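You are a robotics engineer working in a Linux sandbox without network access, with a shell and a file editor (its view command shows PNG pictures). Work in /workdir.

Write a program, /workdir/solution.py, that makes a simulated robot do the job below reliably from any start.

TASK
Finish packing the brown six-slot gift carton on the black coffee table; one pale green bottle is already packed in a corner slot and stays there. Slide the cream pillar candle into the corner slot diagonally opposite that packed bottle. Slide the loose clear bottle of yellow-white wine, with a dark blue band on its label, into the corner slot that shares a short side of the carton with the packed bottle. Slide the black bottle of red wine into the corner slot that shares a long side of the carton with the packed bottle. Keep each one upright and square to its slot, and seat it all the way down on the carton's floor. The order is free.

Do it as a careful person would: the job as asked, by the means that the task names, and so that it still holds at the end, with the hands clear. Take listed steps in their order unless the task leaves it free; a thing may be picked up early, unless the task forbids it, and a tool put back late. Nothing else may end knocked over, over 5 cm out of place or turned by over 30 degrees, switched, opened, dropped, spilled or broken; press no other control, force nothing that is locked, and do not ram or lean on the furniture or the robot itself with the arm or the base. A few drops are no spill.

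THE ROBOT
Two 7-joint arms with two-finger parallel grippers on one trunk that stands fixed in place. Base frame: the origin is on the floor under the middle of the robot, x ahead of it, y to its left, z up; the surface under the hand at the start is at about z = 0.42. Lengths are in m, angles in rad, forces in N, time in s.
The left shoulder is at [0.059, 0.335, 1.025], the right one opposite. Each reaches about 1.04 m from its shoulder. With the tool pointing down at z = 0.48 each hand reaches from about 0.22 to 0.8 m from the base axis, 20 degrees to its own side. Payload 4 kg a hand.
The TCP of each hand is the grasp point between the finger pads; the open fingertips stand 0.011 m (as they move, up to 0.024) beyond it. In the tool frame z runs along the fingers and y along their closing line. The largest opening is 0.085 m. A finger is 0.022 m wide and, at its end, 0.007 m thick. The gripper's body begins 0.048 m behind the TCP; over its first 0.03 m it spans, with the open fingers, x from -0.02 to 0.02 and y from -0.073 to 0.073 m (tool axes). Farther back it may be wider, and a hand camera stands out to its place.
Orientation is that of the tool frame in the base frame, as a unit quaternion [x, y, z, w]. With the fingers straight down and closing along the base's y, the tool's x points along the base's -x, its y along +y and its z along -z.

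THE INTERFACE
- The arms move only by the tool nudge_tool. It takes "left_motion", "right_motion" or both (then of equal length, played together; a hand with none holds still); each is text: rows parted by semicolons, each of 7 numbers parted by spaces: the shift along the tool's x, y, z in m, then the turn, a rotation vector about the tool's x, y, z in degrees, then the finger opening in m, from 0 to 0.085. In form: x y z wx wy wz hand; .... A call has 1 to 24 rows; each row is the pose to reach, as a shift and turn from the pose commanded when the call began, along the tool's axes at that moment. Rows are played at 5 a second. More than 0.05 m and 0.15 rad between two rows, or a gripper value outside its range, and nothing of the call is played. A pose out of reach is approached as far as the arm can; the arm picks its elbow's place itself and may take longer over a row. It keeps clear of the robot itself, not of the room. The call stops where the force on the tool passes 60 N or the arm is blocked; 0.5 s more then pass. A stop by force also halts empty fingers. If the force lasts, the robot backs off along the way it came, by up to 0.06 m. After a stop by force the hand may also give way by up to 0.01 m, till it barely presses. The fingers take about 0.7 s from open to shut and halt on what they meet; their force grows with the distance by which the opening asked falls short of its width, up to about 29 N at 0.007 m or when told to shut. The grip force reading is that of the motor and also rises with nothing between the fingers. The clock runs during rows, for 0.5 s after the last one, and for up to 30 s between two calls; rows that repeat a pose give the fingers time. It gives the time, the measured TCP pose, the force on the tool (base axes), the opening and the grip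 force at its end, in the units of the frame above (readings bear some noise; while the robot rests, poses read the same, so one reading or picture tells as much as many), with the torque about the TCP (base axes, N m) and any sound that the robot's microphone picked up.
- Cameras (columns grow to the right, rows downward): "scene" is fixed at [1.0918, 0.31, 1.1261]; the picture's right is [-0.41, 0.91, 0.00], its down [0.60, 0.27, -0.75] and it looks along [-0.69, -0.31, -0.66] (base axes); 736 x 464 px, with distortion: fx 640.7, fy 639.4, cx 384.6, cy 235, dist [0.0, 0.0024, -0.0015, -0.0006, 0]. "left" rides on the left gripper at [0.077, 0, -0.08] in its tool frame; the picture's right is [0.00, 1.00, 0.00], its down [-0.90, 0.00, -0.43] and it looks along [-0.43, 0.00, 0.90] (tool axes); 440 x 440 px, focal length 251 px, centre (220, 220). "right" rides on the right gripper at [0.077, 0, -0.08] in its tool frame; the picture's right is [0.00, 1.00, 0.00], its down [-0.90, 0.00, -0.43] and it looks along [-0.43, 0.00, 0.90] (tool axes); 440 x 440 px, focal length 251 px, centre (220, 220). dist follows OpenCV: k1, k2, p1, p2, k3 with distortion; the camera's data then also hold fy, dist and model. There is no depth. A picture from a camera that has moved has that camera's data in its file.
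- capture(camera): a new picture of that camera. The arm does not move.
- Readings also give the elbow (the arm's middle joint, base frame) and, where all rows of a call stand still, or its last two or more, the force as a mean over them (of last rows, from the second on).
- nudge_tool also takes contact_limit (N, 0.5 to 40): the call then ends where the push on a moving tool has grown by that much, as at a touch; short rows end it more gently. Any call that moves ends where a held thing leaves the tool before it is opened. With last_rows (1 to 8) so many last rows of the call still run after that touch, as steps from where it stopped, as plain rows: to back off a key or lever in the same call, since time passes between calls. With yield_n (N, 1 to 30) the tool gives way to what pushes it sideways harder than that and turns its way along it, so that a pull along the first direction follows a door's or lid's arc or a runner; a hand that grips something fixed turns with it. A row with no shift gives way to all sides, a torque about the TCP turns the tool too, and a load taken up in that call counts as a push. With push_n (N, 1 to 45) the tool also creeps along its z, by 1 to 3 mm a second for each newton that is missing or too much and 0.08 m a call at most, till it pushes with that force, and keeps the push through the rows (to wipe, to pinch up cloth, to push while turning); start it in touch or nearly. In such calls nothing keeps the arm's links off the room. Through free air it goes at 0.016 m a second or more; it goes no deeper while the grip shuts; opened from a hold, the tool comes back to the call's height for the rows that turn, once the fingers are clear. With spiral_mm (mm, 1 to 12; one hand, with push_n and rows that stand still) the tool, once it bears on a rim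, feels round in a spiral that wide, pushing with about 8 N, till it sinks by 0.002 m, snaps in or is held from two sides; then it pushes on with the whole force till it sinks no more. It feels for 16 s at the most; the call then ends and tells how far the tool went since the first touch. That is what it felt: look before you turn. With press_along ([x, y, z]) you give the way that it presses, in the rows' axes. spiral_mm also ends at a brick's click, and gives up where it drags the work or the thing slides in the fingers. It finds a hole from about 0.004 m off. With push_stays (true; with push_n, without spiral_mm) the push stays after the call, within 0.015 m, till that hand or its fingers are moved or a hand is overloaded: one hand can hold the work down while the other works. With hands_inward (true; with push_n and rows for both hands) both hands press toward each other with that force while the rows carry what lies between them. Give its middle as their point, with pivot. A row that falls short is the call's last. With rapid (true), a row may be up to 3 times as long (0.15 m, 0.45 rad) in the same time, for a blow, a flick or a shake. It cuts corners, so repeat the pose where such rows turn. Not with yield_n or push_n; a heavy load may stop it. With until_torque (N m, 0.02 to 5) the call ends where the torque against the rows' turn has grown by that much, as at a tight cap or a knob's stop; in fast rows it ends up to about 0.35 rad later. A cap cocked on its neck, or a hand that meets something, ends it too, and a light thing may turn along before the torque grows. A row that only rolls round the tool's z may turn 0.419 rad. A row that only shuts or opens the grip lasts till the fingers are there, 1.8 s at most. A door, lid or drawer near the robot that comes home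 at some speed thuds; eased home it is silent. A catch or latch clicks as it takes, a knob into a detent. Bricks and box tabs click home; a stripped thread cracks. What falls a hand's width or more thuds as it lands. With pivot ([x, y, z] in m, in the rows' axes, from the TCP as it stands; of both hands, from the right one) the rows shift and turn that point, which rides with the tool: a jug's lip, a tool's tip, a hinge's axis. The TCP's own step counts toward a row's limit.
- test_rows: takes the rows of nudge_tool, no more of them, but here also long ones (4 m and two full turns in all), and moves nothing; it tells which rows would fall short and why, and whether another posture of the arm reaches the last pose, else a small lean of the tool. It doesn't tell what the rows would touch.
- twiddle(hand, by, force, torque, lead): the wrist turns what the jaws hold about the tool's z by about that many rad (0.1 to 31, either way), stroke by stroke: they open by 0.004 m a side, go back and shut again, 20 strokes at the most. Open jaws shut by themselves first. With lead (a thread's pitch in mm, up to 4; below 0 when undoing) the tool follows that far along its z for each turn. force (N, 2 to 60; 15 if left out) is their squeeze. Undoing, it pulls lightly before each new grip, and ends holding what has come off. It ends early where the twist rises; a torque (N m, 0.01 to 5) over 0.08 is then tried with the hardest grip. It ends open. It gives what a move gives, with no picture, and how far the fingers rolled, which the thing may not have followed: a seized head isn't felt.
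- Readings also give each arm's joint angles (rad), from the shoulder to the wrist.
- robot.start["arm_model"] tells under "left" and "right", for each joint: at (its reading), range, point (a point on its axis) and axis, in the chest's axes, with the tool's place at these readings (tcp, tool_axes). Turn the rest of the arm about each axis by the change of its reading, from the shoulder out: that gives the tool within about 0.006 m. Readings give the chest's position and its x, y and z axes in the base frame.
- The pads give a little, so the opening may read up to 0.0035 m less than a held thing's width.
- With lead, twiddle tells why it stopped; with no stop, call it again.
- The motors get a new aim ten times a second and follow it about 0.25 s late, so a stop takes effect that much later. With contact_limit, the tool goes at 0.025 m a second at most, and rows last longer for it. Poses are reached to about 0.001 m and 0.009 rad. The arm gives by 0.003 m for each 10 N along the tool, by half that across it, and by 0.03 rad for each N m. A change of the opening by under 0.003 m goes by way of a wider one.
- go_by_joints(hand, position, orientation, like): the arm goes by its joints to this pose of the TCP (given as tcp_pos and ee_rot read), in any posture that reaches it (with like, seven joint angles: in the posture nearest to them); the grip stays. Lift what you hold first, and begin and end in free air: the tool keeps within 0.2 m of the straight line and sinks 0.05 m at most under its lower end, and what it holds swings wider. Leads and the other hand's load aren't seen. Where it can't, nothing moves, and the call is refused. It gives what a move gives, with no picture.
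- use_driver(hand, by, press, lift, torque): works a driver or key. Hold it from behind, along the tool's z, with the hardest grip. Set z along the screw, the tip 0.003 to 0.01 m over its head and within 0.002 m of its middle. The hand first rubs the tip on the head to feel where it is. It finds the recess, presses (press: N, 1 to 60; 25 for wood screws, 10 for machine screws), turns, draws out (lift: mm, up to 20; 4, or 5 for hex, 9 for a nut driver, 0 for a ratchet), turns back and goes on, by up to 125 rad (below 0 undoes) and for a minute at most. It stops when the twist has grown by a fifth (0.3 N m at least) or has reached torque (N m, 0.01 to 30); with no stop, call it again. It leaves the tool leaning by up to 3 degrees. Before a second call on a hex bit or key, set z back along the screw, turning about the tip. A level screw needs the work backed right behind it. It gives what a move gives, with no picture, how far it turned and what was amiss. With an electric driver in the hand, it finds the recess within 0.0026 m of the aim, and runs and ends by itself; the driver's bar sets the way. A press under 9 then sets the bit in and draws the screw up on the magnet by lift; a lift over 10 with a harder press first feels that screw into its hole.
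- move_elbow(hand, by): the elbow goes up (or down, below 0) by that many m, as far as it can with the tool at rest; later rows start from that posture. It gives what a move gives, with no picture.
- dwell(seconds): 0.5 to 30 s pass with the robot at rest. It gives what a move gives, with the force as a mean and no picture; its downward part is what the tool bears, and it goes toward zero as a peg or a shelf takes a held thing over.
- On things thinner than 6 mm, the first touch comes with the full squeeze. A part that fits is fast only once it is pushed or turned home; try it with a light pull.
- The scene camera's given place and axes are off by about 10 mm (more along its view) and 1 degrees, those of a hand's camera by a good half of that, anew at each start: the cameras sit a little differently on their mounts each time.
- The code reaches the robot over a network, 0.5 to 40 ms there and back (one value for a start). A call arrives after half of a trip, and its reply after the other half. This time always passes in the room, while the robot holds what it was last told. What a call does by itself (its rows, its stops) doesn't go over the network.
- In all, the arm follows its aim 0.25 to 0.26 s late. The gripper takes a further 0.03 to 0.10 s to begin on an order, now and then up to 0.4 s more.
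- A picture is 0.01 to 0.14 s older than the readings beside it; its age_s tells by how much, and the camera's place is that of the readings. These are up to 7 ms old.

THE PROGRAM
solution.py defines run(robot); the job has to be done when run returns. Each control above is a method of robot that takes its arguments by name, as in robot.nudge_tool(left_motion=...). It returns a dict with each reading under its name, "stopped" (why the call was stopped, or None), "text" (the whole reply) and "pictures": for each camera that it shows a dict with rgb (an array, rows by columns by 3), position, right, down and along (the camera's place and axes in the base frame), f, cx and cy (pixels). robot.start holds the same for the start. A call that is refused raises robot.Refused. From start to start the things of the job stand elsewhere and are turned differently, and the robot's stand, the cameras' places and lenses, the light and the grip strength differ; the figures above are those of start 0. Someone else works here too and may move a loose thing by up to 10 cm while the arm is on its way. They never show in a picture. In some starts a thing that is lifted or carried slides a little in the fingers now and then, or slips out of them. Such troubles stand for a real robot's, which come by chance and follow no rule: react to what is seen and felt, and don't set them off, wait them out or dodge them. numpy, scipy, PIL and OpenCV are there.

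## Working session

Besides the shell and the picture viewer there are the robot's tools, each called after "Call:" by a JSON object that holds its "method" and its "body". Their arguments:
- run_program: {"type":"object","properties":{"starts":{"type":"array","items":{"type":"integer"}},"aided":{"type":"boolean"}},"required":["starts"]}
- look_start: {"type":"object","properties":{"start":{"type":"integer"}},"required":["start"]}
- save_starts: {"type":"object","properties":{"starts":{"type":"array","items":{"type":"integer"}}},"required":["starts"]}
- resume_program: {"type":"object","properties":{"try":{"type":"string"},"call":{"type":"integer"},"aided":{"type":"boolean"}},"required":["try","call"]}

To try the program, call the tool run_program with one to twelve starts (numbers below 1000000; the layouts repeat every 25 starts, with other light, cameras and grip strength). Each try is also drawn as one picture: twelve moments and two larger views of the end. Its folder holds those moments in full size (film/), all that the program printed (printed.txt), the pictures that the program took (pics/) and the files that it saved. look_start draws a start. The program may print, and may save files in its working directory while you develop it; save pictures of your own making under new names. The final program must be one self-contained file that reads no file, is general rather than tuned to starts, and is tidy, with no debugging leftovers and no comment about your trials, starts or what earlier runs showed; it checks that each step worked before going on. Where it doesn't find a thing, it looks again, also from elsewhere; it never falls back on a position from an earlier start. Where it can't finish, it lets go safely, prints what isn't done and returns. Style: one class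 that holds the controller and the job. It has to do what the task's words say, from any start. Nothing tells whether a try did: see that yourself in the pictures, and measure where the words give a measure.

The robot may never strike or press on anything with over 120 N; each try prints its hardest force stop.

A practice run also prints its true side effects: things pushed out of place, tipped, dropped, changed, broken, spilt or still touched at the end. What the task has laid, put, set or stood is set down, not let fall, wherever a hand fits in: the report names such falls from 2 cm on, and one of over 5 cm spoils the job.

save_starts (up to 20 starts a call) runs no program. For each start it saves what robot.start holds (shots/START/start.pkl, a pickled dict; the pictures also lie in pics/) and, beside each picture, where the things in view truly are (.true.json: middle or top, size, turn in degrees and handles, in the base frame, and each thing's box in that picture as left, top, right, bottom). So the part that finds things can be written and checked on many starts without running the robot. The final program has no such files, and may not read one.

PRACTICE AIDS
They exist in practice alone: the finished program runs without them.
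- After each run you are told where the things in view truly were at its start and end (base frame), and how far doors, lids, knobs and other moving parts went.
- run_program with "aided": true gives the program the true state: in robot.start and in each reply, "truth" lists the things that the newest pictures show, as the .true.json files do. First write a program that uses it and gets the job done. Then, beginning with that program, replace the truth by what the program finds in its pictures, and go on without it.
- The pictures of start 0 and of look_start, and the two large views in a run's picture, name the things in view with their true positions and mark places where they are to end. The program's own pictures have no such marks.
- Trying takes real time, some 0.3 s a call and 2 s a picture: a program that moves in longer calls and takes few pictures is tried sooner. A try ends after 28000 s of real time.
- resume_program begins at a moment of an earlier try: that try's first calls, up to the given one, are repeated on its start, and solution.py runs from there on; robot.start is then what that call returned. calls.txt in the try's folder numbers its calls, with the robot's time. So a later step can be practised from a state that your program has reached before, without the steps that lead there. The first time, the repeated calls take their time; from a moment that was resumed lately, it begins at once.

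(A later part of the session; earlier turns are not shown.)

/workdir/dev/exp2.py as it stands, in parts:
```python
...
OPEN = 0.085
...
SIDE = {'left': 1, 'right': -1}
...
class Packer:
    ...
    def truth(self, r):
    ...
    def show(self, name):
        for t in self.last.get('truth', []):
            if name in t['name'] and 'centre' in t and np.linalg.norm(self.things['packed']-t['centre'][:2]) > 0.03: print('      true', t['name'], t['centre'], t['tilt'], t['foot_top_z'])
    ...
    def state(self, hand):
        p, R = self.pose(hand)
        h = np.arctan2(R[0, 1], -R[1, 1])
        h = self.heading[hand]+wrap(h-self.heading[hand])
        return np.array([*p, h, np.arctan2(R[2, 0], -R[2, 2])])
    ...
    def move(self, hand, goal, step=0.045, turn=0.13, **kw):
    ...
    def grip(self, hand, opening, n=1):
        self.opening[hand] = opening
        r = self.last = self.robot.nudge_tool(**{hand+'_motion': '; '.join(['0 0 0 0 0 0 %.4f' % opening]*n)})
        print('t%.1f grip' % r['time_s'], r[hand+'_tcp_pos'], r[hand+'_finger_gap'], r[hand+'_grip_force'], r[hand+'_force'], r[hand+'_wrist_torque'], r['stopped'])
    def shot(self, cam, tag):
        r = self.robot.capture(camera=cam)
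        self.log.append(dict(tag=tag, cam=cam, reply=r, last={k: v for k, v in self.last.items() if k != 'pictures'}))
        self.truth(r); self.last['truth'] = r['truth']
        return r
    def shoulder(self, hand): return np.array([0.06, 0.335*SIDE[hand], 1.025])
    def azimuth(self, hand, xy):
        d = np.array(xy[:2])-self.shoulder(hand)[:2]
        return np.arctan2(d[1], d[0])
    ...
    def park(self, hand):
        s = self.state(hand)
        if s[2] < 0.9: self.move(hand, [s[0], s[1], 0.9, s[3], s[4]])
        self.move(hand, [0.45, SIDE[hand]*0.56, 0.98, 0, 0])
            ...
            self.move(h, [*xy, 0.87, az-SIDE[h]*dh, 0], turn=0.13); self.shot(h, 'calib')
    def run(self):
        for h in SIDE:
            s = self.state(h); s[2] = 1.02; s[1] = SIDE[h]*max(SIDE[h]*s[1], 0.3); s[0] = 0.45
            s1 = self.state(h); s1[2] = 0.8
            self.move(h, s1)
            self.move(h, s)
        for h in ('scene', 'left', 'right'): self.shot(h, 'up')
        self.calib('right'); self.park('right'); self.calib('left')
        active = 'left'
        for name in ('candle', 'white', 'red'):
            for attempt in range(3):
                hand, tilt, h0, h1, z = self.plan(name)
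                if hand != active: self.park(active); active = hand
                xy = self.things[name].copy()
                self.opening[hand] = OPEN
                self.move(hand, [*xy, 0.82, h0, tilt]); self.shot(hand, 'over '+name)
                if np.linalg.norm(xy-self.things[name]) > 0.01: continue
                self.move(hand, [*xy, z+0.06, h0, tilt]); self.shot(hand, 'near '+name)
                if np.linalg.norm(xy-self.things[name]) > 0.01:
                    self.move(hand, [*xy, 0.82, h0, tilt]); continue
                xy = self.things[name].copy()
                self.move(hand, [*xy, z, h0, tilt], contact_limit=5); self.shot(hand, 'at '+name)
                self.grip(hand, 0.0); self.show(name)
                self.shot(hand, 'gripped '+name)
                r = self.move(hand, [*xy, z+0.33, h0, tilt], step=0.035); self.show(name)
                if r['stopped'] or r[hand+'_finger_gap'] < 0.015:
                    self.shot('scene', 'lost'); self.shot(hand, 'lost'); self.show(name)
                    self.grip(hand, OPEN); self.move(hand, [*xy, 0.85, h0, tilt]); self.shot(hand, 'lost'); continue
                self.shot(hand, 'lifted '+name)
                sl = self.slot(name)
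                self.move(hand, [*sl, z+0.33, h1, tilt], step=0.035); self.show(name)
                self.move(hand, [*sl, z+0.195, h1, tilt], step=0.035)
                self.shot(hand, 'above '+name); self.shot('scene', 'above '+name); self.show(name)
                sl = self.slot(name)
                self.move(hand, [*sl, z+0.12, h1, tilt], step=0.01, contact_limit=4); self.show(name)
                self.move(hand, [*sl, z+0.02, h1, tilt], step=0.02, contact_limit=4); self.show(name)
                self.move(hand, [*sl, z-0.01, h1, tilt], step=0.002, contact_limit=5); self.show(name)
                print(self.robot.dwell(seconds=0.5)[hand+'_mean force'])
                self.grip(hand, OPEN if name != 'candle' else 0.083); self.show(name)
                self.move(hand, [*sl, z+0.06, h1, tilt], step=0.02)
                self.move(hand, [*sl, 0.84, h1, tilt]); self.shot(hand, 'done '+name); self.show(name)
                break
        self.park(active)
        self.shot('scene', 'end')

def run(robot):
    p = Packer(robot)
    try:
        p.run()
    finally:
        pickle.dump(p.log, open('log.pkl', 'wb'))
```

```bash
cd /workdir; sed -n '/PLAN candle/,/PLAN red/p' runs/005_start0/printed.txt | sed -e "s/\['stops so far.*//" -e 's/stop None//' | cut -c1-230; grep -A18 'PLAN red' runs/005_start0/printed.txt | sed -e "s/\['stops so far.*//" -e 's/stop None//' | cut -c1-150
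```

```text
PLAN candle right [0.601 0.209 0.338 1.007 0.153 0.697 0.73  0.053 0.785 0.121 0.682 0.668]
t37.8 left [ 0.6112 -0.0489  0.9   ] err [ 1.3 -0.7  0. ] rot [ 0.   0.1 -0.1] F [-1.0, 0.8, 0.3] T [0.01, 0.01, -0.01] gap 0.0849 gf 0.0 q [ 0.6  1.   0.2  0.7 -0.1  1.5 -1.6]  []
t42.0 left [0.4488 0.5613 0.9785] err [-1.2  1.3 -1.5] rot [ 0.   0.  -0.1] F [-0.2, -0.4, -0.2] T [-0.02, 0.0, 0.01] gap 0.0849 gf 0.1 q [-0.5  0.4  0.   1.6 -0.   1.2  0.6]  []
t47.1 right [0.4546 0.2869 0.8145] err [ 1.6 -0.1 -5.5] rot [-0.4  0.3  0.1] F [0.3, 0.2, -0.6] T [0.0, 0.0, 0.01] gap 0.0849 gf 0.1 q [ 1.   1.1 -0.1  0.8  0.1  1.  -0. ]  []
t49.1 right [0.4518 0.2868 0.6392] err [-1.2 -0.2  0.2] rot [-0.2 -0.2 -0. ] F [-0.9, -0.4, -0.4] T [-0.02, -0.01, -0.01] gap 0.0849 gf 0.1 q [ 1.   1.3 -0.1  0.8  0.1  0.8 -0. ]  []
t52.1 right [0.4542 0.2881 0.5789] err [ 1.2  1.1 -0.1] rot [0.3 0.1 0. ] F [0.0, 0.1, -0.1] T [0.0, -0.02, -0.04] gap 0.0849 gf 0.1 q [ 1.   1.5 -0.1  0.8  0.1  0.7 -0. ]  []
t53.8 grip [0.4536, 0.2882, 0.5796] 0.0752 28.6 [-1.8, 1.3, 0.5] [0.12, -0.07, -0.01] None
      true pillar candle [0.453, 0.287, 0.508] 0 [0.42, 0.595]
t56.1 right [0.4566 0.2889 0.7686] err [   3.6    1.9 -140.4] rot [ 0.9 -0.8 -0.1] F [0.2, 0.8, 2.6] T [-0.17, 0.07, 0.0] gap 0.0000 gf 21.7 q [ 1.   1.1 -0.1  0.9  0.1  0.9 -0. ] stop stopped in row 9 (right hand): the held thing
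      true pillar candle [0.451, 0.277, 0.507] 0 [0.42, 0.595]
   TRUTH candle moved [0.453 0.287] [0.451 0.277]
      true pillar candle [0.451, 0.277, 0.507] 0 [0.42, 0.595]
t57.7 grip [0.4552, 0.2871, 0.7639] 0.0853 0.0 [-0.6, -0.5, 0.1] [-0.02, -0.01, 0.0] None
t59.3 right [0.4516 0.2858 0.8508] err [-1.4 -1.2  0.8] rot [ 0.1 -0.3 -0. ] F [-0.3, -0.1, 0.1] T [0.02, -0.01, 0.0] gap 0.0853 gf 0.1 q [ 1.   1.  -0.1  0.8  0.1  1.1 -0. ]  []
PLAN candle right [0.418 0.209 0.155 1.002 0.144 0.688 0.687 0.053 0.785 0.121 0.682 0.668]
t60.8 right [0.4516 0.2773 0.8196] err [ 0.6  0.3 -0.4] rot [-0.1  0.1  0.1] F [-0.5, -0.4, -0.6] T [0.0, 0.01, 0.0] gap 0.0853 gf 0.0 q [ 1.   1.1 -0.1  0.9  0.1  1.  -0. ]  []
t63.2 right [0.4513 0.2767 0.6385] err [ 0.3 -0.3 -0.5] rot [-0.1 -0.1 -0.2] F [-1.0, -0.1, -0.3] T [0.0, -0.03, -0.02] gap 0.0853 gf 0.1 q [ 1.   1.3 -0.1  0.9  0.1  0.7 -0. ]  []
t66.1 right [0.451  0.2768 0.5792] err [ 0.  -0.2  0.2] rot [-0.3 -0.1  0.3] F [-0.4, 0.2, 0.1] T [0.01, 0.02, -0.03] gap 0.0853 gf 0.1 q [ 1.   1.4 -0.1  0.8  0.1  0.7 -0. ]  []
t67.6 grip [0.4511, 0.2771, 0.5795] 0.0752 28.4 [-0.6, 0.4, -0.3] [0.01, 0.03, 0.03] None
      true pillar candle [0.451, 0.277, 0.507] 0 [0.42, 0.595]
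t70.8 right [0.4516 0.2767 0.9092] err [ 0.6 -0.3  0.2] rot [ 0.2  0.1 -0.3] F [0.0, -0.1, -6.8] T [-0.01, -0.01, 0.0] gap 0.0752 gf 28.5 q [ 1.   1.  -0.1  0.8  0.1  1.2 -0. ]  []
      true pillar candle [0.451, 0.277, 0.831] 0 [0.743, 0.919]
t74.2 right [0.6756 0.0373 0.9082] err [ 0.6  1.3 -0.8] rot [-0.3 -0.1  0.4] F [0.5, 1.1, -6.4] T [0.02, -0.03, 0.01] gap 0.0752 gf 28.7 q [ 0.5  1.  -0.1  0.8  0.   1.2  0.3]  []
      true pillar candle [0.675, 0.037, 0.83] 0 [0.742, 0.918]
t76.1 right [0.6765 0.0359 0.7731] err [ 1.5 -0.1 -0.9] rot [ 0.2  0.2 -0.2] F [0.0, -0.2, -5.5] T [-0.01, -0.02, -0.02] gap 0.0752 gf 28.4 q [ 0.5  1.1 -0.1  0.9  0.   0.9  0.3]  []
   TRUTH candle moved [0.451 0.276] [0.676 0.036]
      true pillar candle [0.676, 0.036, 0.695] 0 [0.607, 0.783]
t80.0 right [0.6732 0.0351 0.6999] err [-1.8 -0.9  0.9] rot [ 0.2  0.2 -0.2] F [0.0, -0.1, -6.8] T [0.02, -0.03, 0.01] gap 0.0752 gf 28.0 q [ 0.5  1.2 -0.1  1.   0.   0.8  0.3]  []
      true pillar candle [0.673, 0.035, 0.621] 0 [0.534, 0.709]
t84.8 right [0.6752 0.0356 0.6004] err [ 0.2 -0.4  1.4] rot [-0.1 -0.4 -0.1] F [0.0, -0.4, -7.2] T [0.05, -0.02, 0.0] gap 0.0752 gf 28.5 q [ 0.5  1.4 -0.1  0.9  0.   0.7  0.3]  []
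      true pillar candle [0.676, 0.035, 0.522] 0 [0.434, 0.61]
t87.3 right [0.6757 0.0357 0.5898] err [ 0.7 -0.3 20.8] rot [ 0.2  0.2 -0.2] F [-0.4, -0.7, -5.6] T [0.03, -0.08, -0.02] gap 0.0752 gf 28.5 q [ 0.5  1.4 -0.1  0.9  0.   0.7  0.3] stop stopped in row 10 (right hand): the force on t
      true pillar candle [0.675, 0.036, 0.512] 0 [0.424, 0.599]
[-0.26, -0.22, -5.64]
t89.3 grip [0.6754, 0.0368, 0.5904] 0.0832 0.1 [-0.4, 0.4, 0.8] [0.0, 0.01, 0.0] None
      true pillar candle [0.675, 0.036, 0.511] 0 [0.424, 0.599]
t91.0 right [0.6755 0.0358 0.6382] err [ 0.5 -0.2 -0.8] rot [-0.3 -0.1  0.4] F [0.3, -0.4, 0.0] T [-0.02, 0.0, -0.03] gap 0.0832 gf 0.0 q [ 0.5  1.3 -0.1  0.9  0.   0.7  0.3]  []
t93.2 right [0.6752 0.0365 0.841 ] err [0.2 0.5 1. ] rot [ 0.3 -0.1 -0.1] F [0.7, -1.0, -0.8] T [0.0, 0.01, 0.02] gap 0.0832 gf 0.1 q [ 0.5  1.  -0.1  0.9  0.   1.   0.3]  []
      true pillar candle [0.675, 0.036, 0.511] 0 [0.424, 0.599]
PLAN white left [ 2.628  0.628  0.219 -1.182  0.167  0.643  0.525  1.78  -0.15   0.016
  0.682  0.327]
t95.0 right [0.6743 0.0361 0.8987] err [-0.9 -0.4 -1.3] rot [-0.1  0.  -0. ] F [1.1, -0.2, 0.1] T [-0.01, 0.02, -0.02] gap 0.0832 gf 0.1 q [ 0.5  1.  -0.1  0.8  0.   1.2  0.2]  []
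t99.1 right [ 0.4485 -0.5603  0.9806] err [-1.5 -0.3  0.6] rot [ 0.1 -0.1  0.1] F [-0.4, 0.5, -0.1] T [-0.01, -0.02, -0.01] gap 0.0832 gf 0.1 q [-0.4  0.4  0.2  1.6 -0.1  1.2  0.6]  []
t102.5 left [0.7162 0.2459 0.8203] err [-0.8 -0.1  0.3] rot [-0.1 -0.  -0.1] F [-0.1, -0.8, 1.7] T [-0.01, 0.01, 0.01] gap 0.0849 gf 0.0 q [-0.4  1.1 -0.6  1.3 -0.1  0.8  1.4]  []
t104.1 left [0.7163 0.2467 0.7517] err [-0.7  0.7 -0.3] rot [-0.1  0.   0.1] F [0.2, 0.8, -0.5] T [0.01, 0.0, -0.02] gap 0.0849 gf 0.1 q [-0.4  1.2 -0.6  1.3 -0.1  0.7  1.5]  []
t107.0 left [0.7181 0.2468 0.692 ] err [1.1 0.8 0. ] rot [-0.1  0.   0.1] F [1.0, 0.5, 0.4] T [-0.01, -0.01, 0.03] gap 0.0849 gf 0.0 q [-0.4  1.3 -0.6  1.2 -0.1  0.6  1.5]  []
t108.4 grip [0.7182, 0.2463, 0.6927] 0.0296 29.4 [-1.7, -0.7, 2.9] [0.02, 0.05, -0.01] None
      true white wine bottle [0.718, 0.246, 0.568] 0 [0.42, 0.716]
t112.4 left [0.7135 0.2453 1.0218] err [-3.5 -0.7 -0.2] rot [ 0.2 -0.   0. ] F [0.1, 0.0, -11.5] T [0.05, -0.03, 0.0] gap 0.0296 gf 29.0 q [-0.4  0.8 -0.6  1.  -0.2  1.2  1.2]  []
      true white wine bottle [0.714, 0.245, 0.897] 0 [0.749, 1.046]
   TRUTH white moved [0.718 0.246] [0.714 0.245]
t116.8 left [ 0.6757 -0.1558  1.016 ] err [ 0.7  0.2 -6. ] rot [ 0.6  0.2 -0.1] F [0.6, -0.1, -12.3] T [0.0, -0.04, -0.02] gap 0.0296 gf 28.6 q [ 0.9  0.9  0.3  0.8  0.2  1.  -0.7]  []
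      true white wine bottle [0.676, -0.154, 0.891] 1 [0.743, 1.04]
t119.3 left [ 0.6695 -0.1485  0.8306] err [ -5.5   7.5 -56.4] rot [ 3.   2.2 -0.1] F [-0.9, 0.7, -9.7] T [-0.37, -0.19, -0.07] gap 0.0296 gf 29.0 q [ 0.9  1.   0.3  1.   0.2  0.6 -0.8] stop stopped in row 7 (left hand): the arm wa
   TRUTH white moved [0.714 0.245] [ 0.666 -0.142]
      true white wine bottle [0.666, -0.142, 0.707] 3 [0.556, 0.857]
t120.4 left [ 0.6699 -0.1465  0.8309] err [-5.1  9.5 18.9] rot [ 2.6  2.6 -0. ] F [0.2, -0.7, -7.9] T [-0.23, -0.02, -0.06] gap 0.0296 gf 28.9 q [ 0.9  1.   0.3  1.   0.2  0.6 -0.8] stop stopped in row 3 (left hand): the force on 
      true white wine bottle [0.666, -0.141, 0.707] 3 [0.557, 0.858]
t121.4 left [ 0.6695 -0.146   0.831 ] err [ -5.5  10.  119. ] rot [2.8 2.7 0. ] F [0.5, -0.1, -9.4] T [-0.03, -0.25, -0.03] gap 0.0296 gf 28.8 q [ 0.9  1.   0.3  1.   0.2  0.6 -0.8] stop stopped in row 2 (left hand): the force on 
      true white wine bottle [0.666, -0.14, 0.707] 3 [0.557, 0.858]
t122.7 left [ 0.6688 -0.1469  0.8299] err [-2.1  1.6 36.2] rot [-0.1  0.7 -0. ] F [-0.2, -2.0, -11.0] T [-0.36, 0.04, 0.0] gap 0.0296 gf 28.5 q [ 0.9  1.   0.3  1.1  0.2  0.6 -0.8] stop stopped in row 4 (left hand): the force on t
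      true white wine bottle [0.664, -0.146, 0.706] 2 [0.557, 0.855]
[-0.61, -1.77, -11.5]
t126.2 grip [0.6684, -0.1459, 0.8271] 0.0854 0.1 [0.5, -0.7, 0.4] [0.01, -0.01, -0.03] None
      true white wine bottle [0.951, -0.181, 0.044] 90 [0.0, 0.087]
t128.1 left [ 0.6762 -0.1571  0.7512] err [ 1.2 -1.1 -0.8] rot [-0.2 -0.3 -0.1] F [0.2, 0.5, 0.4] T [-0.01, 0.02, 0.02] gap 0.0854 gf 0.1 q [ 1.   1.2  0.4  1.1  0.2  0.4 -0.9]  
t129.6 left [ 0.6739 -0.1556  0.8412] err [-1.1  0.4  1.2] rot [-0.1  0.3 -0.2] F [0.1, -0.5, 0.1] T [0.0, 0.05, 0.0] gap 0.0854 gf 0.0 q [ 1.   1.   0.3  1.1  0.2  0.6 -0.8]  
   TRUTH white moved [ 0.666 -0.142] [ 0.951 -0.181]
      true white wine bottle [0.951, -0.181, 0.044] 90 [0.0, 0.087]
PLAN red right [0.531 0.    0.    0.999 0.19  0.564 0.466 0.531 0.62  0.084 0.707 0.925]
PLAN red right [0.531 0.    0.    0.999 0.19  0.564 0.466 0.531 0.62  0.084 0.707 0.925]
t131.5 left [ 0.6745 -0.1567  0.8994] err [ 0.6 -1.1 -0.6] rot [ 0.2 -0.   0.1] F [0.4, -0.2, 0.5] T [0.03, 0.0, -0.02] gap 0.0854 gf 0.1 q [ 0.9  1. 
t136.2 left [0.448  0.5615 0.9801] err [-2.   1.5  0.1] rot [0.  0.1 0.1] F [-0.2, -0.3, -0.2] T [-0.03, -0.01, -0.06] gap 0.0854 gf 0.0 q [-0.4  0.4 
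t140.3 right [0.3169 0.0675 0.8199] err [-1.1  1.5 -0.1] rot [-0.1 -0.1 -0. ] F [-0.6, -0.5, -0.3] T [-0.07, -0.06, 0.0] gap 0.0832 gf 0.1 q [ 0.8  0.
t141.9 right [0.3194 0.0649 0.7469] err [ 1.4 -1.1 -0.1] rot [0.1 0.1 0.1] F [0.3, 0.0, -0.6] T [-0.01, 0.0, 0.01] gap 0.0832 gf 0.0 q [ 0.8  0.8 -0.2
t144.9 right [0.3185 0.0663 0.6879] err [0.5 0.3 0.9] rot [0.1 0.1 0.1] F [0.3, -0.6, 0.7] T [-0.01, -0.01, 0.0] gap 0.0832 gf 0.1 q [ 0.9  0.9 -0.2  
t146.5 grip [0.3183, 0.0664, 0.6881] 0.0309 28.7 [0.2, 0.1, 0.7] [0.02, 0.02, 0.02] None
      true red wine bottle [0.318, 0.066, 0.565] 0 [0.42, 0.711]
t148.6 right [0.319  0.068  0.8582] err [   1.     2.  -158.8] rot [ 0.6 -0.7 -0. ] F [-0.4, 0.4, 3.2] T [-0.1, -0.05, 0.0] gap 0.0000 gf 23.3 q [ 0.8
      true red wine bottle [0.315, 0.061, 0.565] 0 [0.42, 0.711]
   TRUTH red moved [0.318 0.066] [0.315 0.061]
      true red wine bottle [0.315, 0.061, 0.565] 0 [0.42, 0.711]
t150.5 grip [0.3181, 0.0661, 0.8538] 0.0853 0.0 [-0.4, -1.2, -0.7] [0.02, 0.05, -0.02] None
t151.8 right [0.3184 0.066  0.8494] err [ 0.4  0.  -0.6] rot [ 0.1 -0.1 -0. ] F [-1.0, 0.6, 0.2] T [0.02, 0.02, -0.01] gap 0.0853 gf 0.1 q [ 0.8  0.6 
PLAN red right [0.531 0.    0.    0.999 0.193 0.56  0.451 0.531 0.62  0.084 0.707 0.925]
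t153.4 right [0.315  0.0608 0.8202] err [ 0.  -0.2  0.2] rot [0. 0. 0.] F [-0.3, 0.9, -0.6] T [-0.01, -0.01, -0.01] gap 0.0853 gf 0.0 q [ 0.8  0.7 -0.
t155.0 right [0.314  0.0601 0.7476] err [-1.  -0.9  0.6] rot [0. 0. 0.] F [0.2, 0.0, 0.2] T [0.02, 0.0, 0.02] gap 0.0853 gf 0.1 q [ 0.9  0.8 -0.2  1.8
t158.1 right [0.3149 0.0604 0.6867] err [-0.1 -0.6 -0.3] rot [0. 0. 0.] F [0.6, 0.2, 0.9] T [-0.01, -0.06, 0.0] gap 0.0853 gf 0.1 q [ 0.9  0.9 -0.2  1
t160.0 grip [0.3144, 0.0607, 0.6866] 0.0309 28.5 [-1.3, -0.3, 0.8] [-0.04, -0.03, -0.05] None
      true red wine bottle [0.315, 0.061, 0.566] 0 [0.42, 0.711]
t163.2 right [0.3174 0.063  1.0172] err [2.4 2.  0.2] rot [-0.1  0.1  0.2] F [-0.6, 0.2, -13.2] T [-0.04, 0.04, 0.01] gap 0.0309 gf 28.6 q [ 0.8  0.4 
      true red wine bottle [0.318, 0.064, 0.896] 0 [0.75, 1.042]
   TRUTH red moved [0.315 0.061] [0.318 0.064]
t166.8 right [0.5789 0.0351 1.0166] err [-1.1 -0.9 -0.4] rot [-0.2  0.2 -0.1] F [-0.9, -0.6, -12.9] T [-0.03, 0.03, 0.0] gap 0.0309 gf 28.8 q [ 0.6  0
      true red wine bottle [0.58, 0.035, 0.889] 0 [0.743, 1.035]
t168.8 right [0.5802 0.0363 0.8831] err [0.2 0.3 1.1] rot [-0.2  0.2 -0.1] F [0.3, -0.1, -12.8] T [0.0, -0.02, -0.03] gap 0.0309 gf 28.6 q [ 0.6  0.9 
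   TRUTH red moved [0.318 0.064] [0.581 0.037]
      true red wine bottle [0.581, 0.037, 0.755] 0 [0.61, 0.901]
t173.5 right [0.581  0.037  0.8061] err [ 1.   1.  -0.9] rot [-0.1 -0.1 -0.1] F [0.6, 0.5, -12.4] T [-0.02, 0.03, 0.02] gap 0.0309 gf 27.8 q [ 0.6  1.
      true red wine bottle [0.582, 0.038, 0.678] 0 [0.532, 0.824]
t178.0 right [0.5807 0.0355 0.7079] err [ 0.7 -0.5  0.9] rot [ 0.4 -0.   0.2] F [1.2, -0.3, -12.8] T [-0.02, 0.01, 0.0] gap 0.0309 gf 29.0 q [ 0.6  1.
      true red wine bottle [0.581, 0.037, 0.58] 0 [0.434, 0.726]
t180.5 right [0.5798 0.0357 0.6974] err [-0.2 -0.3 20.4] rot [ 0.1 -0.4  0.2] F [0.6, 1.3, -10.0] T [0.01, -0.08, 0.0] gap 0.0309 gf 27.6 q [ 0.6  1.2
```

View /workdir/runs/005_start0/film.png

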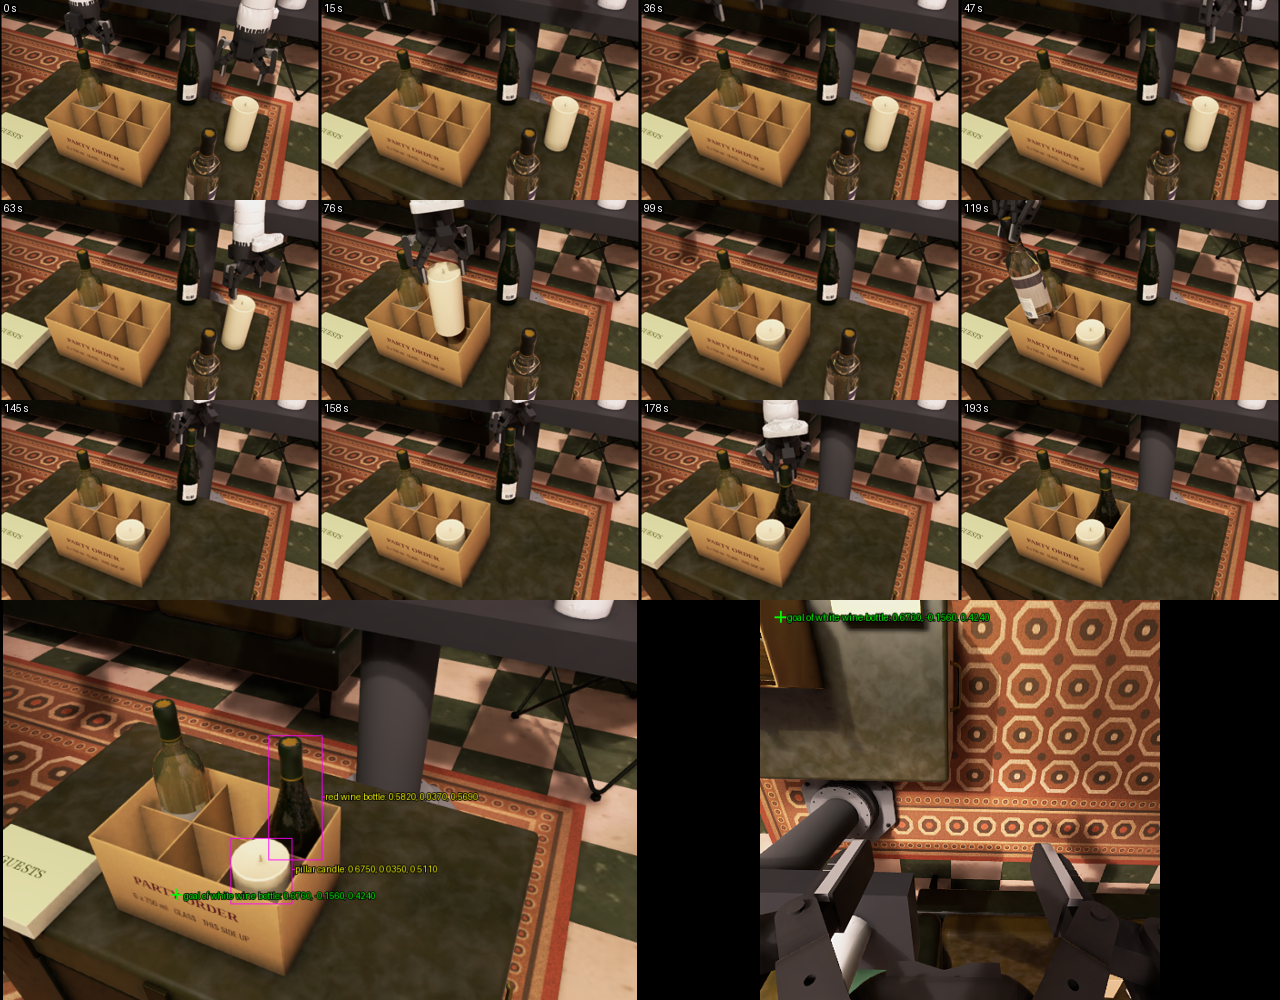

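```bash
cd /workdir && grep -h 't119.3\|t56.1\|t148.6' runs/005_start0/printed.txt | cut -c170-; sed -n '/PLAN candle/,/PLAN red/p' runs/005_start1/printed.txt | sed -e "s/\['stops so far.*//" -e 's/stop None//' | cut -c1-200 | grep -v TRUTH
```

```text
 0.9 -0. ] stop stopped in row 9 (right hand): the held thing left the tool; the commanded pose is now the measured one ['stopped in row 9 (right hand): the held thing left the tool; the commanded pose is now the measured one']
 0.2  0.6 -0.8] stop stopped in row 7 (left hand): the arm was blocked; the commanded pose is now the measured one ['stops so far: 1', 'stopped in row 7 (left hand): the arm was blocked; the commanded pose is now the measured one']
2  0.8 -0.2] stop stopped in row 8 (right hand): the held thing left the tool; the commanded pose is now the measured one ['stops so far: 1', 'stopped in row 8 (right hand): the held thing left the tool; the commanded pose is now the measured one']
PLAN candle right [0.691 0.    0.467 0.67  0.056 0.5   0.244 0.223 0.785 0.147 0.69  0.901]
t36.5 left [ 0.5599 -0.111   0.901 ] err [0. 0. 1.] rot [-0.1 -0.1  0.4] F [-0.2, -0.1, 0.9] T [-0.01, -0.02, 0.0] gap 0.0850 gf 0.0 q [ 0.8  1.   0.2  0.7 -0.1  1.4 -1.6]  []
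t40.9 left [0.4524 0.5618 0.9808] err [2.4 1.8 0.8] rot [-0.2 -0.1  0.2] F [-0.1, 0.5, 0.7] T [-0.01, -0.01, 0.02] gap 0.0850 gf 0.1 q [-0.5  0.4  0.1  1.6 -0.   1.2  0.6]  []
t44.4 right [ 0.4189 -0.048   0.8197] err [-2.1  1.  -0.3] rot [-0.2  0.4  0.1] F [-0.4, 0.1, 1.2] T [0.0, -0.01, 0.02] gap 0.0849 gf 0.1 q [ 0.5  0.6 -0.2  1.8  0.2  0.7 -0.2]  []
t46.6 right [ 0.4219 -0.0505  0.6384] err [ 0.9 -1.5 -0.6] rot [-0.1 -0.1  0.1] F [-0.1, 1.3, -0.4] T [0.02, -0.02, 0.0] gap 0.0849 gf 0.2 q [ 0.6  1.  -0.1  1.8  0.3  0.3 -0.2]  []
t49.5 right [ 0.4203 -0.0482  0.5783] err [-0.7  0.8 -0.7] rot [-0.1 -0.  -0.3] F [0.0, -1.0, 0.4] T [0.0, -0.02, -0.01] gap 0.0849 gf 0.0 q [ 0.6  1.2 -0.1  1.8  0.3  0.2 -0.2]  []
t51.1 grip [0.4216, -0.0487, 0.5799] 0.0751 38.0 [1.3, -2.0, 2.5] [-0.05, 0.02, 0.02] None
      true pillar candle [0.421, -0.049, 0.508] 0 [0.42, 0.595]
t54.3 right [ 0.4224 -0.051   0.9092] err [ 1.4 -2.   0.2] rot [0.5 0.  0. ] F [0.0, -0.2, -6.9] T [0.01, 0.0, -0.01] gap 0.0747 gf 36.3 q [ 0.5  0.5 -0.2  1.7  0.1  1.  -0.1]  []
      true pillar candle [0.422, -0.051, 0.836] 1 [0.748, 0.924]
t57.0 right [ 0.6628 -0.0629  0.9079] err [-1.2  1.1 -1.1] rot [-0.1  0.1  0. ] F [0.1, -0.5, -7.2] T [0.0, 0.0, -0.01] gap 0.0747 gf 36.1 q [ 0.3  1.  -0.2  0.7  0.2  1.4  0.3]  []
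      true pillar candle [0.662, -0.064, 0.835] 0 [0.747, 0.922]
t59.0 right [ 0.664  -0.0642  0.7739] err [ 0.  -0.2 -0.1] rot [-0.2 -0.1  0. ] F [0.5, -0.1, -6.7] T [-0.02, -0.01, 0.0] gap 0.0747 gf 35.9 q [ 0.3  1.1 -0.2  0.9  0.2  1.1  0.3]  []
      true pillar candle [0.664, -0.065, 0.701] 0 [0.613, 0.788]
t62.8 right [ 0.6634 -0.0637  0.6986] err [-0.6  0.3 -0.4] rot [0.3 0.1 0. ] F [0.0, -0.1, -6.9] T [0.01, -0.01, 0.0] gap 0.0747 gf 36.2 q [ 0.3  1.2 -0.2  0.9  0.2  1.   0.3]  []
      true pillar candle [0.663, -0.064, 0.626] 0 [0.538, 0.714]
t67.3 right [ 0.6654 -0.0645  0.5992] err [ 1.4 -0.5  0.2] rot [-0.  -0.3  0.1] F [0.9, -0.9, -7.1] T [0.01, -0.03, 0.0] gap 0.0747 gf 36.5 q [ 0.3  1.4 -0.2  0.9  0.2  0.9  0.3]  []
      true pillar candle [0.665, -0.065, 0.526] 0 [0.438, 0.614]
t70.5 right [ 0.6651 -0.0632  0.5846] err [ 1.1  0.8 15.6] rot [ 0.  -0.1  0.2] F [0.2, 0.1, -5.1] T [0.03, -0.05, -0.02] gap 0.0747 gf 36.2 q [ 0.3  1.4 -0.2  0.8  0.2  0.9  0.3] stop stopped in row 
      true pillar candle [0.665, -0.064, 0.512] 0 [0.424, 0.599]
[0.21, 0.1, -5.45]
t72.5 grip [0.665, -0.0632, 0.585] 0.0829 0.0 [0.1, 0.3, -1.1] [0.02, -0.01, 0.0] None
      true pillar candle [0.664, -0.064, 0.511] 0 [0.424, 0.599]
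t74.2 right [ 0.6628 -0.0644  0.6391] err [-1.2 -0.4  0.1] rot [ 0.  -0.1 -0.4] F [0.5, 0.3, -0.7] T [-0.01, -0.08, 0.01] gap 0.0829 gf 0.1 q [ 0.3  1.3 -0.2  0.9  0.2  0.9  0.3]  []
t76.3 right [ 0.6642 -0.0628  0.8397] err [ 0.2  1.2 -0.3] rot [-0.   0.4  0.2] F [-0.4, -0.7, 0.7] T [0.0, -0.03, 0.01] gap 0.0829 gf 0.0 q [ 0.3  1.  -0.2  0.8  0.2  1.3  0.3]  []
      true pillar candle [0.664, -0.064, 0.511] 0 [0.424, 0.599]
PLAN white right [2.832 0.628 0.64  0.362 0.112 0.703 0.348 1.564 1.701 0.023 0.682 1.052]
t78.9 right [0.6865 0.2036 0.8194] err [ 0.5 -0.4 -0.6] rot [-0.   0.1  0.1] F [-0.4, -0.5, -0.5] T [0.04, -0.01, -0.01] gap 0.0829 gf 0.1 q [ 0.9  1.1  0.2  0.9  0.2  0.5 -0.6]  []
t80.4 right [0.6857 0.203  0.7518] err [-0.3 -1.  -0.2] rot [ 0.  -0.   0.1] F [-0.3, 1.0, -0.4] T [-0.03, 0.0, 0.01] gap 0.0829 gf 0.0 q [ 0.9  1.2  0.2  1.   0.2  0.4 -0.7]  []
t83.4 right [0.6862 0.2036 0.6925] err [ 0.2 -0.4  0.5] rot [-0.   0.1  0.1] F [0.6, -0.1, 0.6] T [0.0, -0.01, 0.04] gap 0.0829 gf 0.0 q [ 0.9  1.3  0.2  0.9  0.2  0.4 -0.7]  []
t84.8 grip [0.6865, 0.2045, 0.6921] 0.0298 37.9 [-1.0, 0.4, -0.5] [-0.07, -0.04, 0.05] None
      true white wine bottle [0.686, 0.204, 0.568] 0 [0.42, 0.716]
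t86.7 right [0.6599 0.173  0.6944] err [ -26.1  -31.  -327.6] rot [-6.1  4.9 -0.3] F [-1.7, -2.8, -3.1] T [-0.02, -0.29, -0.01] gap 0.0298 gf 37.7 q [ 0.9  1.3  0.2  1.   0.2  0.5 -0.6] stop stopped i
      true white wine bottle [0.655, 0.162, 0.571] 5 [0.419, 0.722]
      true white wine bottle [0.655, 0.162, 0.571] 5 [0.419, 0.722]
t88.9 grip [0.6602, 0.173, 0.6949] 0.0852 0.1 [-0.4, 0.6, -0.2] [-0.03, 0.03, 0.01] None
t90.8 right [0.6849 0.2039 0.8487] err [-1.1 -0.1 -1.3] rot [-0.1  0.5 -0. ] F [-0.2, -0.1, 0.5] T [-0.01, 0.0, 0.04] gap 0.0852 gf 0.1 q [ 0.9  1.1  0.2  0.9  0.2  0.6 -0.6]  
PLAN white right [ 1.816  0.419  0.333  0.686  0.102  0.697  0.473  1.064 -0.394  0.035
  0.577  0.157]
t92.8 right [0.651  0.1491 0.8205] err [0.  0.1 0.5] rot [-0.1 -0.2  0.3] F [-0.8, -0.5, 0.1] T [-0.05, -0.03, 0.01] gap 0.0852 gf 0.0 q [ 0.6  1.  -0.1  1.   0.2  0.7 -0.1]  
t94.5 right [0.6509 0.1487 0.7504] err [-0.1 -0.3 -1.6] rot [ 0.2  0.4 -0.2] F [-0.7, 0.0, 0.8] T [-0.01, 0.04, -0.02] gap 0.0852 gf 0.0 q [ 0.6  1.1 -0.1  1.1  0.2  0.6 -0.1]  
t97.4 right [0.6525 0.1495 0.6931] err [1.5 0.5 1.1] rot [-0.1 -0.  -0.3] F [-0.4, -0.6, 0.3] T [0.0, 0.01, -0.03] gap 0.0852 gf 0.1 q [ 0.6  1.2 -0.1  1.   0.2  0.5 -0.1]  
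t98.8 grip [0.6523, 0.1495, 0.6928] 0.029 38.0 [-0.5, 0.3, -0.1] [0.02, 0.0, 0.03] None
      true white wine bottle [0.651, 0.149, 0.568] 0 [0.42, 0.716]
t100.6 right [0.6209 0.1257 0.694 ] err [ -30.1  -23.3 -328. ] rot [-5.   6.5 -0.2] F [1.9, 0.4, -3.9] T [0.04, -0.02, 0.01] gap 0.0290 gf 37.8 q [ 0.6  1.2 -0.1  1.   0.2  0.6 -0.1] stop stopped in r
      true white wine bottle [0.618, 0.125, 0.569] 1 [0.42, 0.718]
      true white wine bottle [0.618, 0.125, 0.569] 1 [0.42, 0.718]
t102.0 grip [0.6171, 0.1243, 0.6938] 0.0854 0.1 [-0.4, -0.1, -0.1] [-0.01, 0.04, 0.03] None
t104.0 right [0.6516 0.1489 0.8502] err [ 0.6 -0.1  0.2] rot [ 0.1  0.3 -0.1] F [-0.3, -0.8, 0.0] T [-0.02, -0.05, -0.03] gap 0.0854 gf 0.1 q [ 0.6  1.  -0.1  1.   0.2  0.7 -0.1]  
PLAN white right [ 1.507  0.419  0.024  1.039  0.075  0.672  0.416  1.064 -0.394  0.035
  0.577  0.157]
t105.9 right [0.6198 0.1286 0.8192] err [-1.2  0.6 -0.8] rot [ 0.1 -0.2 -0.1] F [0.3, 0.2, 0.4] T [0.0, -0.02, 0.01] gap 0.0854 gf 0.0 q [ 0.4  1.  -0.4  1.2  0.2  0.6  0.3]  
t107.5 right [0.6219 0.1283 0.7512] err [ 0.9  0.3 -0.8] rot [ 0.1 -0.1  0.4] F [0.9, 0.1, 0.2] T [-0.02, -0.02, 0.02] gap 0.0854 gf 0.0 q [ 0.4  1.1 -0.3  1.2  0.2  0.5  0.3]  
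t110.4 right [0.6205 0.1272 0.691 ] err [-0.5 -0.8 -1. ] rot [ 0.  -0.  -0.1] F [0.7, 0.1, 0.2] T [-0.02, -0.04, -0.03] gap 0.0854 gf 0.0 q [ 0.5  1.2 -0.3  1.2  0.2  0.4  0.3]  
t111.8 grip [0.6204, 0.1274, 0.6914] 0.0295 38.2 [-0.4, 0.9, 0.6] [0.02, 0.08, 0.05] None
      true white wine bottle [0.621, 0.128, 0.568] 0 [0.42, 0.716]
t115.7 right [0.6224 0.1285 1.0235] err [1.4 0.5 1.5] rot [-0.1  0.2 -0.1] F [0.3, -0.1, -12.3] T [-0.02, -0.03, 0.04] gap 0.0295 gf 37.9 q [ 0.5  0.8 -0.4  0.8  0.1  1.1  0.3]  
      true white wine bottle [0.623, 0.13, 0.9] 0 [0.752, 1.048]
t119.3 right [ 0.6641 -0.2549  1.0233] err [0.1 1.1 1.3] rot [-0.3  0.2  0.1] F [0.2, 0.6, -12.4] T [0.05, 0.1, 0.01] gap 0.0295 gf 37.7 q [ 0.3  0.5  0.2  1.4  0.2  1.  -0.7]  
      true white wine bottle [0.665, -0.256, 0.9] 1 [0.752, 1.049]
t122.0 right [ 0.6633 -0.2572  0.8855] err [-0.7 -1.2 -1.5] rot [-0.2  0.2  0.1] F [-0.8, -0.6, -11.6] T [0.0, -0.01, -0.04] gap 0.0295 gf 38.0 q [ 0.3  0.6  0.2  1.6  0.2  0.6 -0.8]  
      true white wine bottle [0.664, -0.258, 0.76] 0 [0.612, 0.908]
t125.8 right [ 0.6649 -0.2563  0.8122] err [ 0.9 -0.3  0.2] rot [ 0.3  0.  -0.4] F [-0.1, 0.2, -11.9] T [-0.01, -0.01, -0.03] gap 0.0295 gf 38.0 q [ 0.4  0.8  0.2  1.6  0.2  0.4 -0.9]  
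      true white wine bottle [0.666, -0.256, 0.687] 0 [0.539, 0.835]
t130.5 right [ 0.6648 -0.2554  0.7126] err [0.8 0.6 0.6] rot [ 0.  -0.1  0.1] F [0.7, -0.3, -12.3] T [0.01, -0.01, 0.01] gap 0.0295 gf 37.7 q [ 0.4  1.   0.3  1.7  0.2  0.2 -0.9]  
      true white wine bottle [0.666, -0.256, 0.587] 0 [0.439, 0.735]
t133.5 right [ 0.665  -0.2556  0.6976] err [ 1.   0.4 15.6] rot [-0.2  0.2  0.1] F [1.7, -0.5, -9.3] T [-0.03, 0.16, -0.06] gap 0.0295 gf 37.6 q [ 0.4  1.   0.3  1.7  0.2  0.2 -0.9] stop stopped in ro
      true white wine bottle [0.665, -0.256, 0.572] 0 [0.424, 0.72]
[-0.31, -0.41, -9.28]
t136.6 grip [0.6651, -0.2558, 0.6964] 0.0851 0.0 [0.1, 0.4, 0.1] [0.0, -0.03, -0.02] None
      true white wine bottle [0.665, -0.256, 0.572] 0 [0.424, 0.72]
t138.3 right [ 0.6638 -0.2554  0.7528] err [-0.2  0.6  0.8] rot [ 0.  -0.3  0. ] F [0.3, 0.4, -0.3] T [0.01, -0.03, 0.01] gap 0.0851 gf 0.1 q [ 0.4  0.9  0.2  1.7  0.2  0.3 -0.9]  
t139.9 right [ 0.6631 -0.2562  0.8395] err [-0.9 -0.2 -0.5] rot [ 0.  -0.3  0. ] F [-0.3, 0.4, 0.5] T [-0.03, -0.01, 0.01] gap 0.0851 gf 0.2 q [ 0.4  0.7  0.2  1.6  0.2  0.5 -0.8]  
      true white wine bottle [0.665, -0.256, 0.572] 0 [0.424, 0.72]
PLAN red right [0.282 0.209 0.    0.903 0.182 0.658 0.546 0.072 1.014 0.078 0.599 0.394]
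```

```bash
cd /workdir && python3 - <<'E'
s=open('dev/exp2.py').read()
a=s.index("    def run(self):"); b=s.index("def run(robot):")
s=s[:a]+'''    def run(self):
        for h in SIDE:
            s1 = self.state(h); s1[2] = 0.86
            self.move(h, s1)
        h = 'left'; name = 'white'; z = 0.692
        self.shot('scene', 'x')
        for tilt, d0 in ((0, 0.63), (30, 0.70), (55, 0.76), (85, 0.80)):
            tilt = np.radians(tilt)
            self.truth(self.last)
            xy = self.things[name].copy(); az = self.azimuth(h, xy); sh = self.shoulder(h)[:2]
            hd = az+(0.0 if tilt < 0.6 else -0.45)
            self.move(h, [*xy, 0.84, hd, tilt]); self.move(h, [*xy, 0.76, hd, tilt]); self.move(h, [*xy, z, hd, tilt], step=0.02)
            self.grip(h, 0)
            self.move(h, [*xy, z+0.1, hd, tilt], step=0.02); self.show(name)
            u = np.array([np.cos(0.3), np.sin(0.3)])
            self.move(h, [*(sh+0.62*u), z+0.1, 0.3, tilt], step=0.03)
            for d in d0+0.015*np.arange(7):
                print('== tilt %.0f d %.3f' % (np.degrees(tilt), d))
                try:
                    if self.move(h, [*(sh+d*u), z+0.08, 0.3, tilt], step=0.02)['stopped']: break
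                    r = self.move(h, [*(sh+d*u), z+0.15, 0.3, tilt], step=0.02)
                    print('Q', r[h+'_joint angles'])
                    if r['stopped']: break
                except RuntimeError:
                    break
            for goal in ([*(sh+0.6*u), z+0.1, 0.3, tilt],)*2:
                try: self.move(h, goal, step=0.03)
                except RuntimeError: pass
            self.move(h, [*xy, z+0.1, hd, tilt], step=0.03); self.show(name)
            self.move(h, [*xy, z+0.02, hd, tilt], step=0.02)
            self.move(h, [*xy, z-0.01, hd, tilt], step=0.003, contact_limit=6)
            self.grip(h, OPEN)
            self.move(h, [*xy, 0.84, hd, tilt])
        self.park(h)

'''+s[b:]
open('solution.py','w').write(s)
E
```

```text
(no output)
```

Call:
{"method": "run_program", "body": {"starts": [1], "aided": true}}

```text
start 1: the program crashed; ended at 206 s after 95 calls; force stops 0; side effects: wine is still touched; picture: runs/006_start1/film.png
truly, at the start (base frame, m): pillar candle middle [0.421, -0.049, 0.507], turned 175.0 degrees; party carton third slot top [0.664, -0.064, 0.424], turned 90.0 degrees; white wine bottle middle [0.686, 0.204, 0.568], turned 90.0 degrees; red wine bottle middle [0.464, 0.177, 0.565], turned -50.0 degrees; white wine bottle middle [0.568, -0.256, 0.572], turned 90.0 degrees; party carton middle [0.616, -0.16, 0.5], turned 90.0 degrees; guest book middle [0.736, -0.475, 0.437], turned 90.0 degrees
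truly, at the end (base frame, m): pillar candle middle [0.421, -0.049, 0.507], turned 175.0 degrees; party carton third slot top [0.664, -0.064, 0.424], turned 90.0 degrees; white wine bottle middle [0.668, 0.21, 0.568], turned 87.0 degrees; party carton first slot top [0.664, -0.256, 0.424], turned 90.0 degrees; red wine bottle middle [0.464, 0.177, 0.565], turned -50.0 degrees; party carton sixth slot top [0.568, -0.064, 0.424], turned 90.0 degrees; white wine bottle middle [0.568, -0.256, 0.572], turned 90.0 degrees; party carton middle [0.616, -0.16, 0.5], turned 90.0 degrees
1.3 -1.1  0.8] rot [0.  0.  0.1] F [-0.3, 0.6, 0.1] T [0.01, 0.02, -0.02] gap 0.0001 gf 31.0 q [-0.7  1.6 -0.8  1.2  0.3 -0.9  0.7] stop None ['stops so far: 2']
t192.3 left [0.8946 0.5947 0.8426] err [-1.3  1.1  0.6] rot [0.  0.  0.1] F [0.4, -0.5, -0.2] T [0.01, 0.01, 0.0] gap 0.0001 gf 30.4 q [-0.7  1.5 -0.8  1.3  0.2 -0.9  0.7] stop None ['stops so far: 2']
Q [-0.703, 1.491, -0.817, 1.283, 0.195, -0.881, 0.724]
== tilt 85 d 0.890
t194.2 left [0.9112 0.5969 0.7706] err [ 1.  -1.1 -1.4] rot [ 0.  0. -0.] F [-0.4, -0.1, -0.3] T [-0.02, -0.01, 0.0] gap 0.0001 gf 30.9 q [-0.7  1.6 -0.8  1.1  0.3 -0.9  0.7] stop None ['stops so far: 2']
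t196.2 left [0.9109 0.5987 0.8433] err [0.7 0.7 1.3] rot [-0.1 -0.   0.1] F [0.2, -0.5, -0.5] T [-0.01, -0.02, -0.01] gap 0.0001 gf 30.8 q [-0.7  1.5 -0.8  1.2  0.2 -0.8  0.7] stop None ['stops so far: 2']
Q [-0.679, 1.501, -0.817, 1.208, 0.192, -0.831, 0.717]
t199.3 left [0.6326 0.5129 0.7913] err [-0.6  0.6 -0.7] rot [-0.1  0.2 -0.1] F [-0.4, 1.1, -0.6] T [0.02, 0.01, -0.02] gap 0.0001 gf 31.0 q [-0.9  1.6 -0.7  2.1  0.4 -1.7  0.8] stop None ['stops so far: 2']
t200.7 left [0.633  0.513  0.7924] err [-0.2  0.7  0.4] rot [-0.1  0.2 -0.1] F [0.1, 0.2, 0.4] T [-0.02, -0.01, 0.02] gap 0.0001 gf 31.1 q [-0.9  1.6 -0.7  2.1  0.4 -1.7  0.8] stop None ['stops so far: 2']
t204.0 left [0.6666 0.207  0.7916] err [-1.4 -2.  -0.4] rot [ 0.3 -0.3 -0. ] F [0.0, 0.4, -1.1] T [-0.02, -0.03, 0.0] gap 0.0001 gf 30.3 q [-0.6  1.5 -0.6  1.9  1.  -1.   0.5] stop None ['stops so far: 2']
      true white wine bottle [0.667, 0.21, 0.568] 0 [0.42, 0.716]
t205.9 left [0.6705 0.2083 0.7279] err [ 2.5 -0.7 15.9] rot [-1.  -1.7 -0.1] F [-2.7, -0.3, 22.4] T [-0.19, -0.21, -0.05] gap 0.0001 gf 27.7 q [-0.6  1.6 -0.6  1.8  1.1 -1.1  0.5] stop None ['stops so far: 2']
Traceback (most recent call last):
  File "solution.py", line 207, in run
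    p.run()
    ~~~~~^^
  File "solution.py", line 198, in run
    self.move(h, [*xy, z+0.02, hd, tilt], step=0.02)
    ~~~~~~~~~^^^^^^^^^^^^^^^^^^^^^^^^^^^^^^^^^^^^^^^
  File "solution.py", line 93, in move
    if np.abs(self.state(hand)-s0-(i+1)*d/parts).max() > 0.03: raise RuntimeError('short')
                                                               ^^^^^^^^^^^^^^^^^^^^^^^^^^^
RuntimeError: short
```

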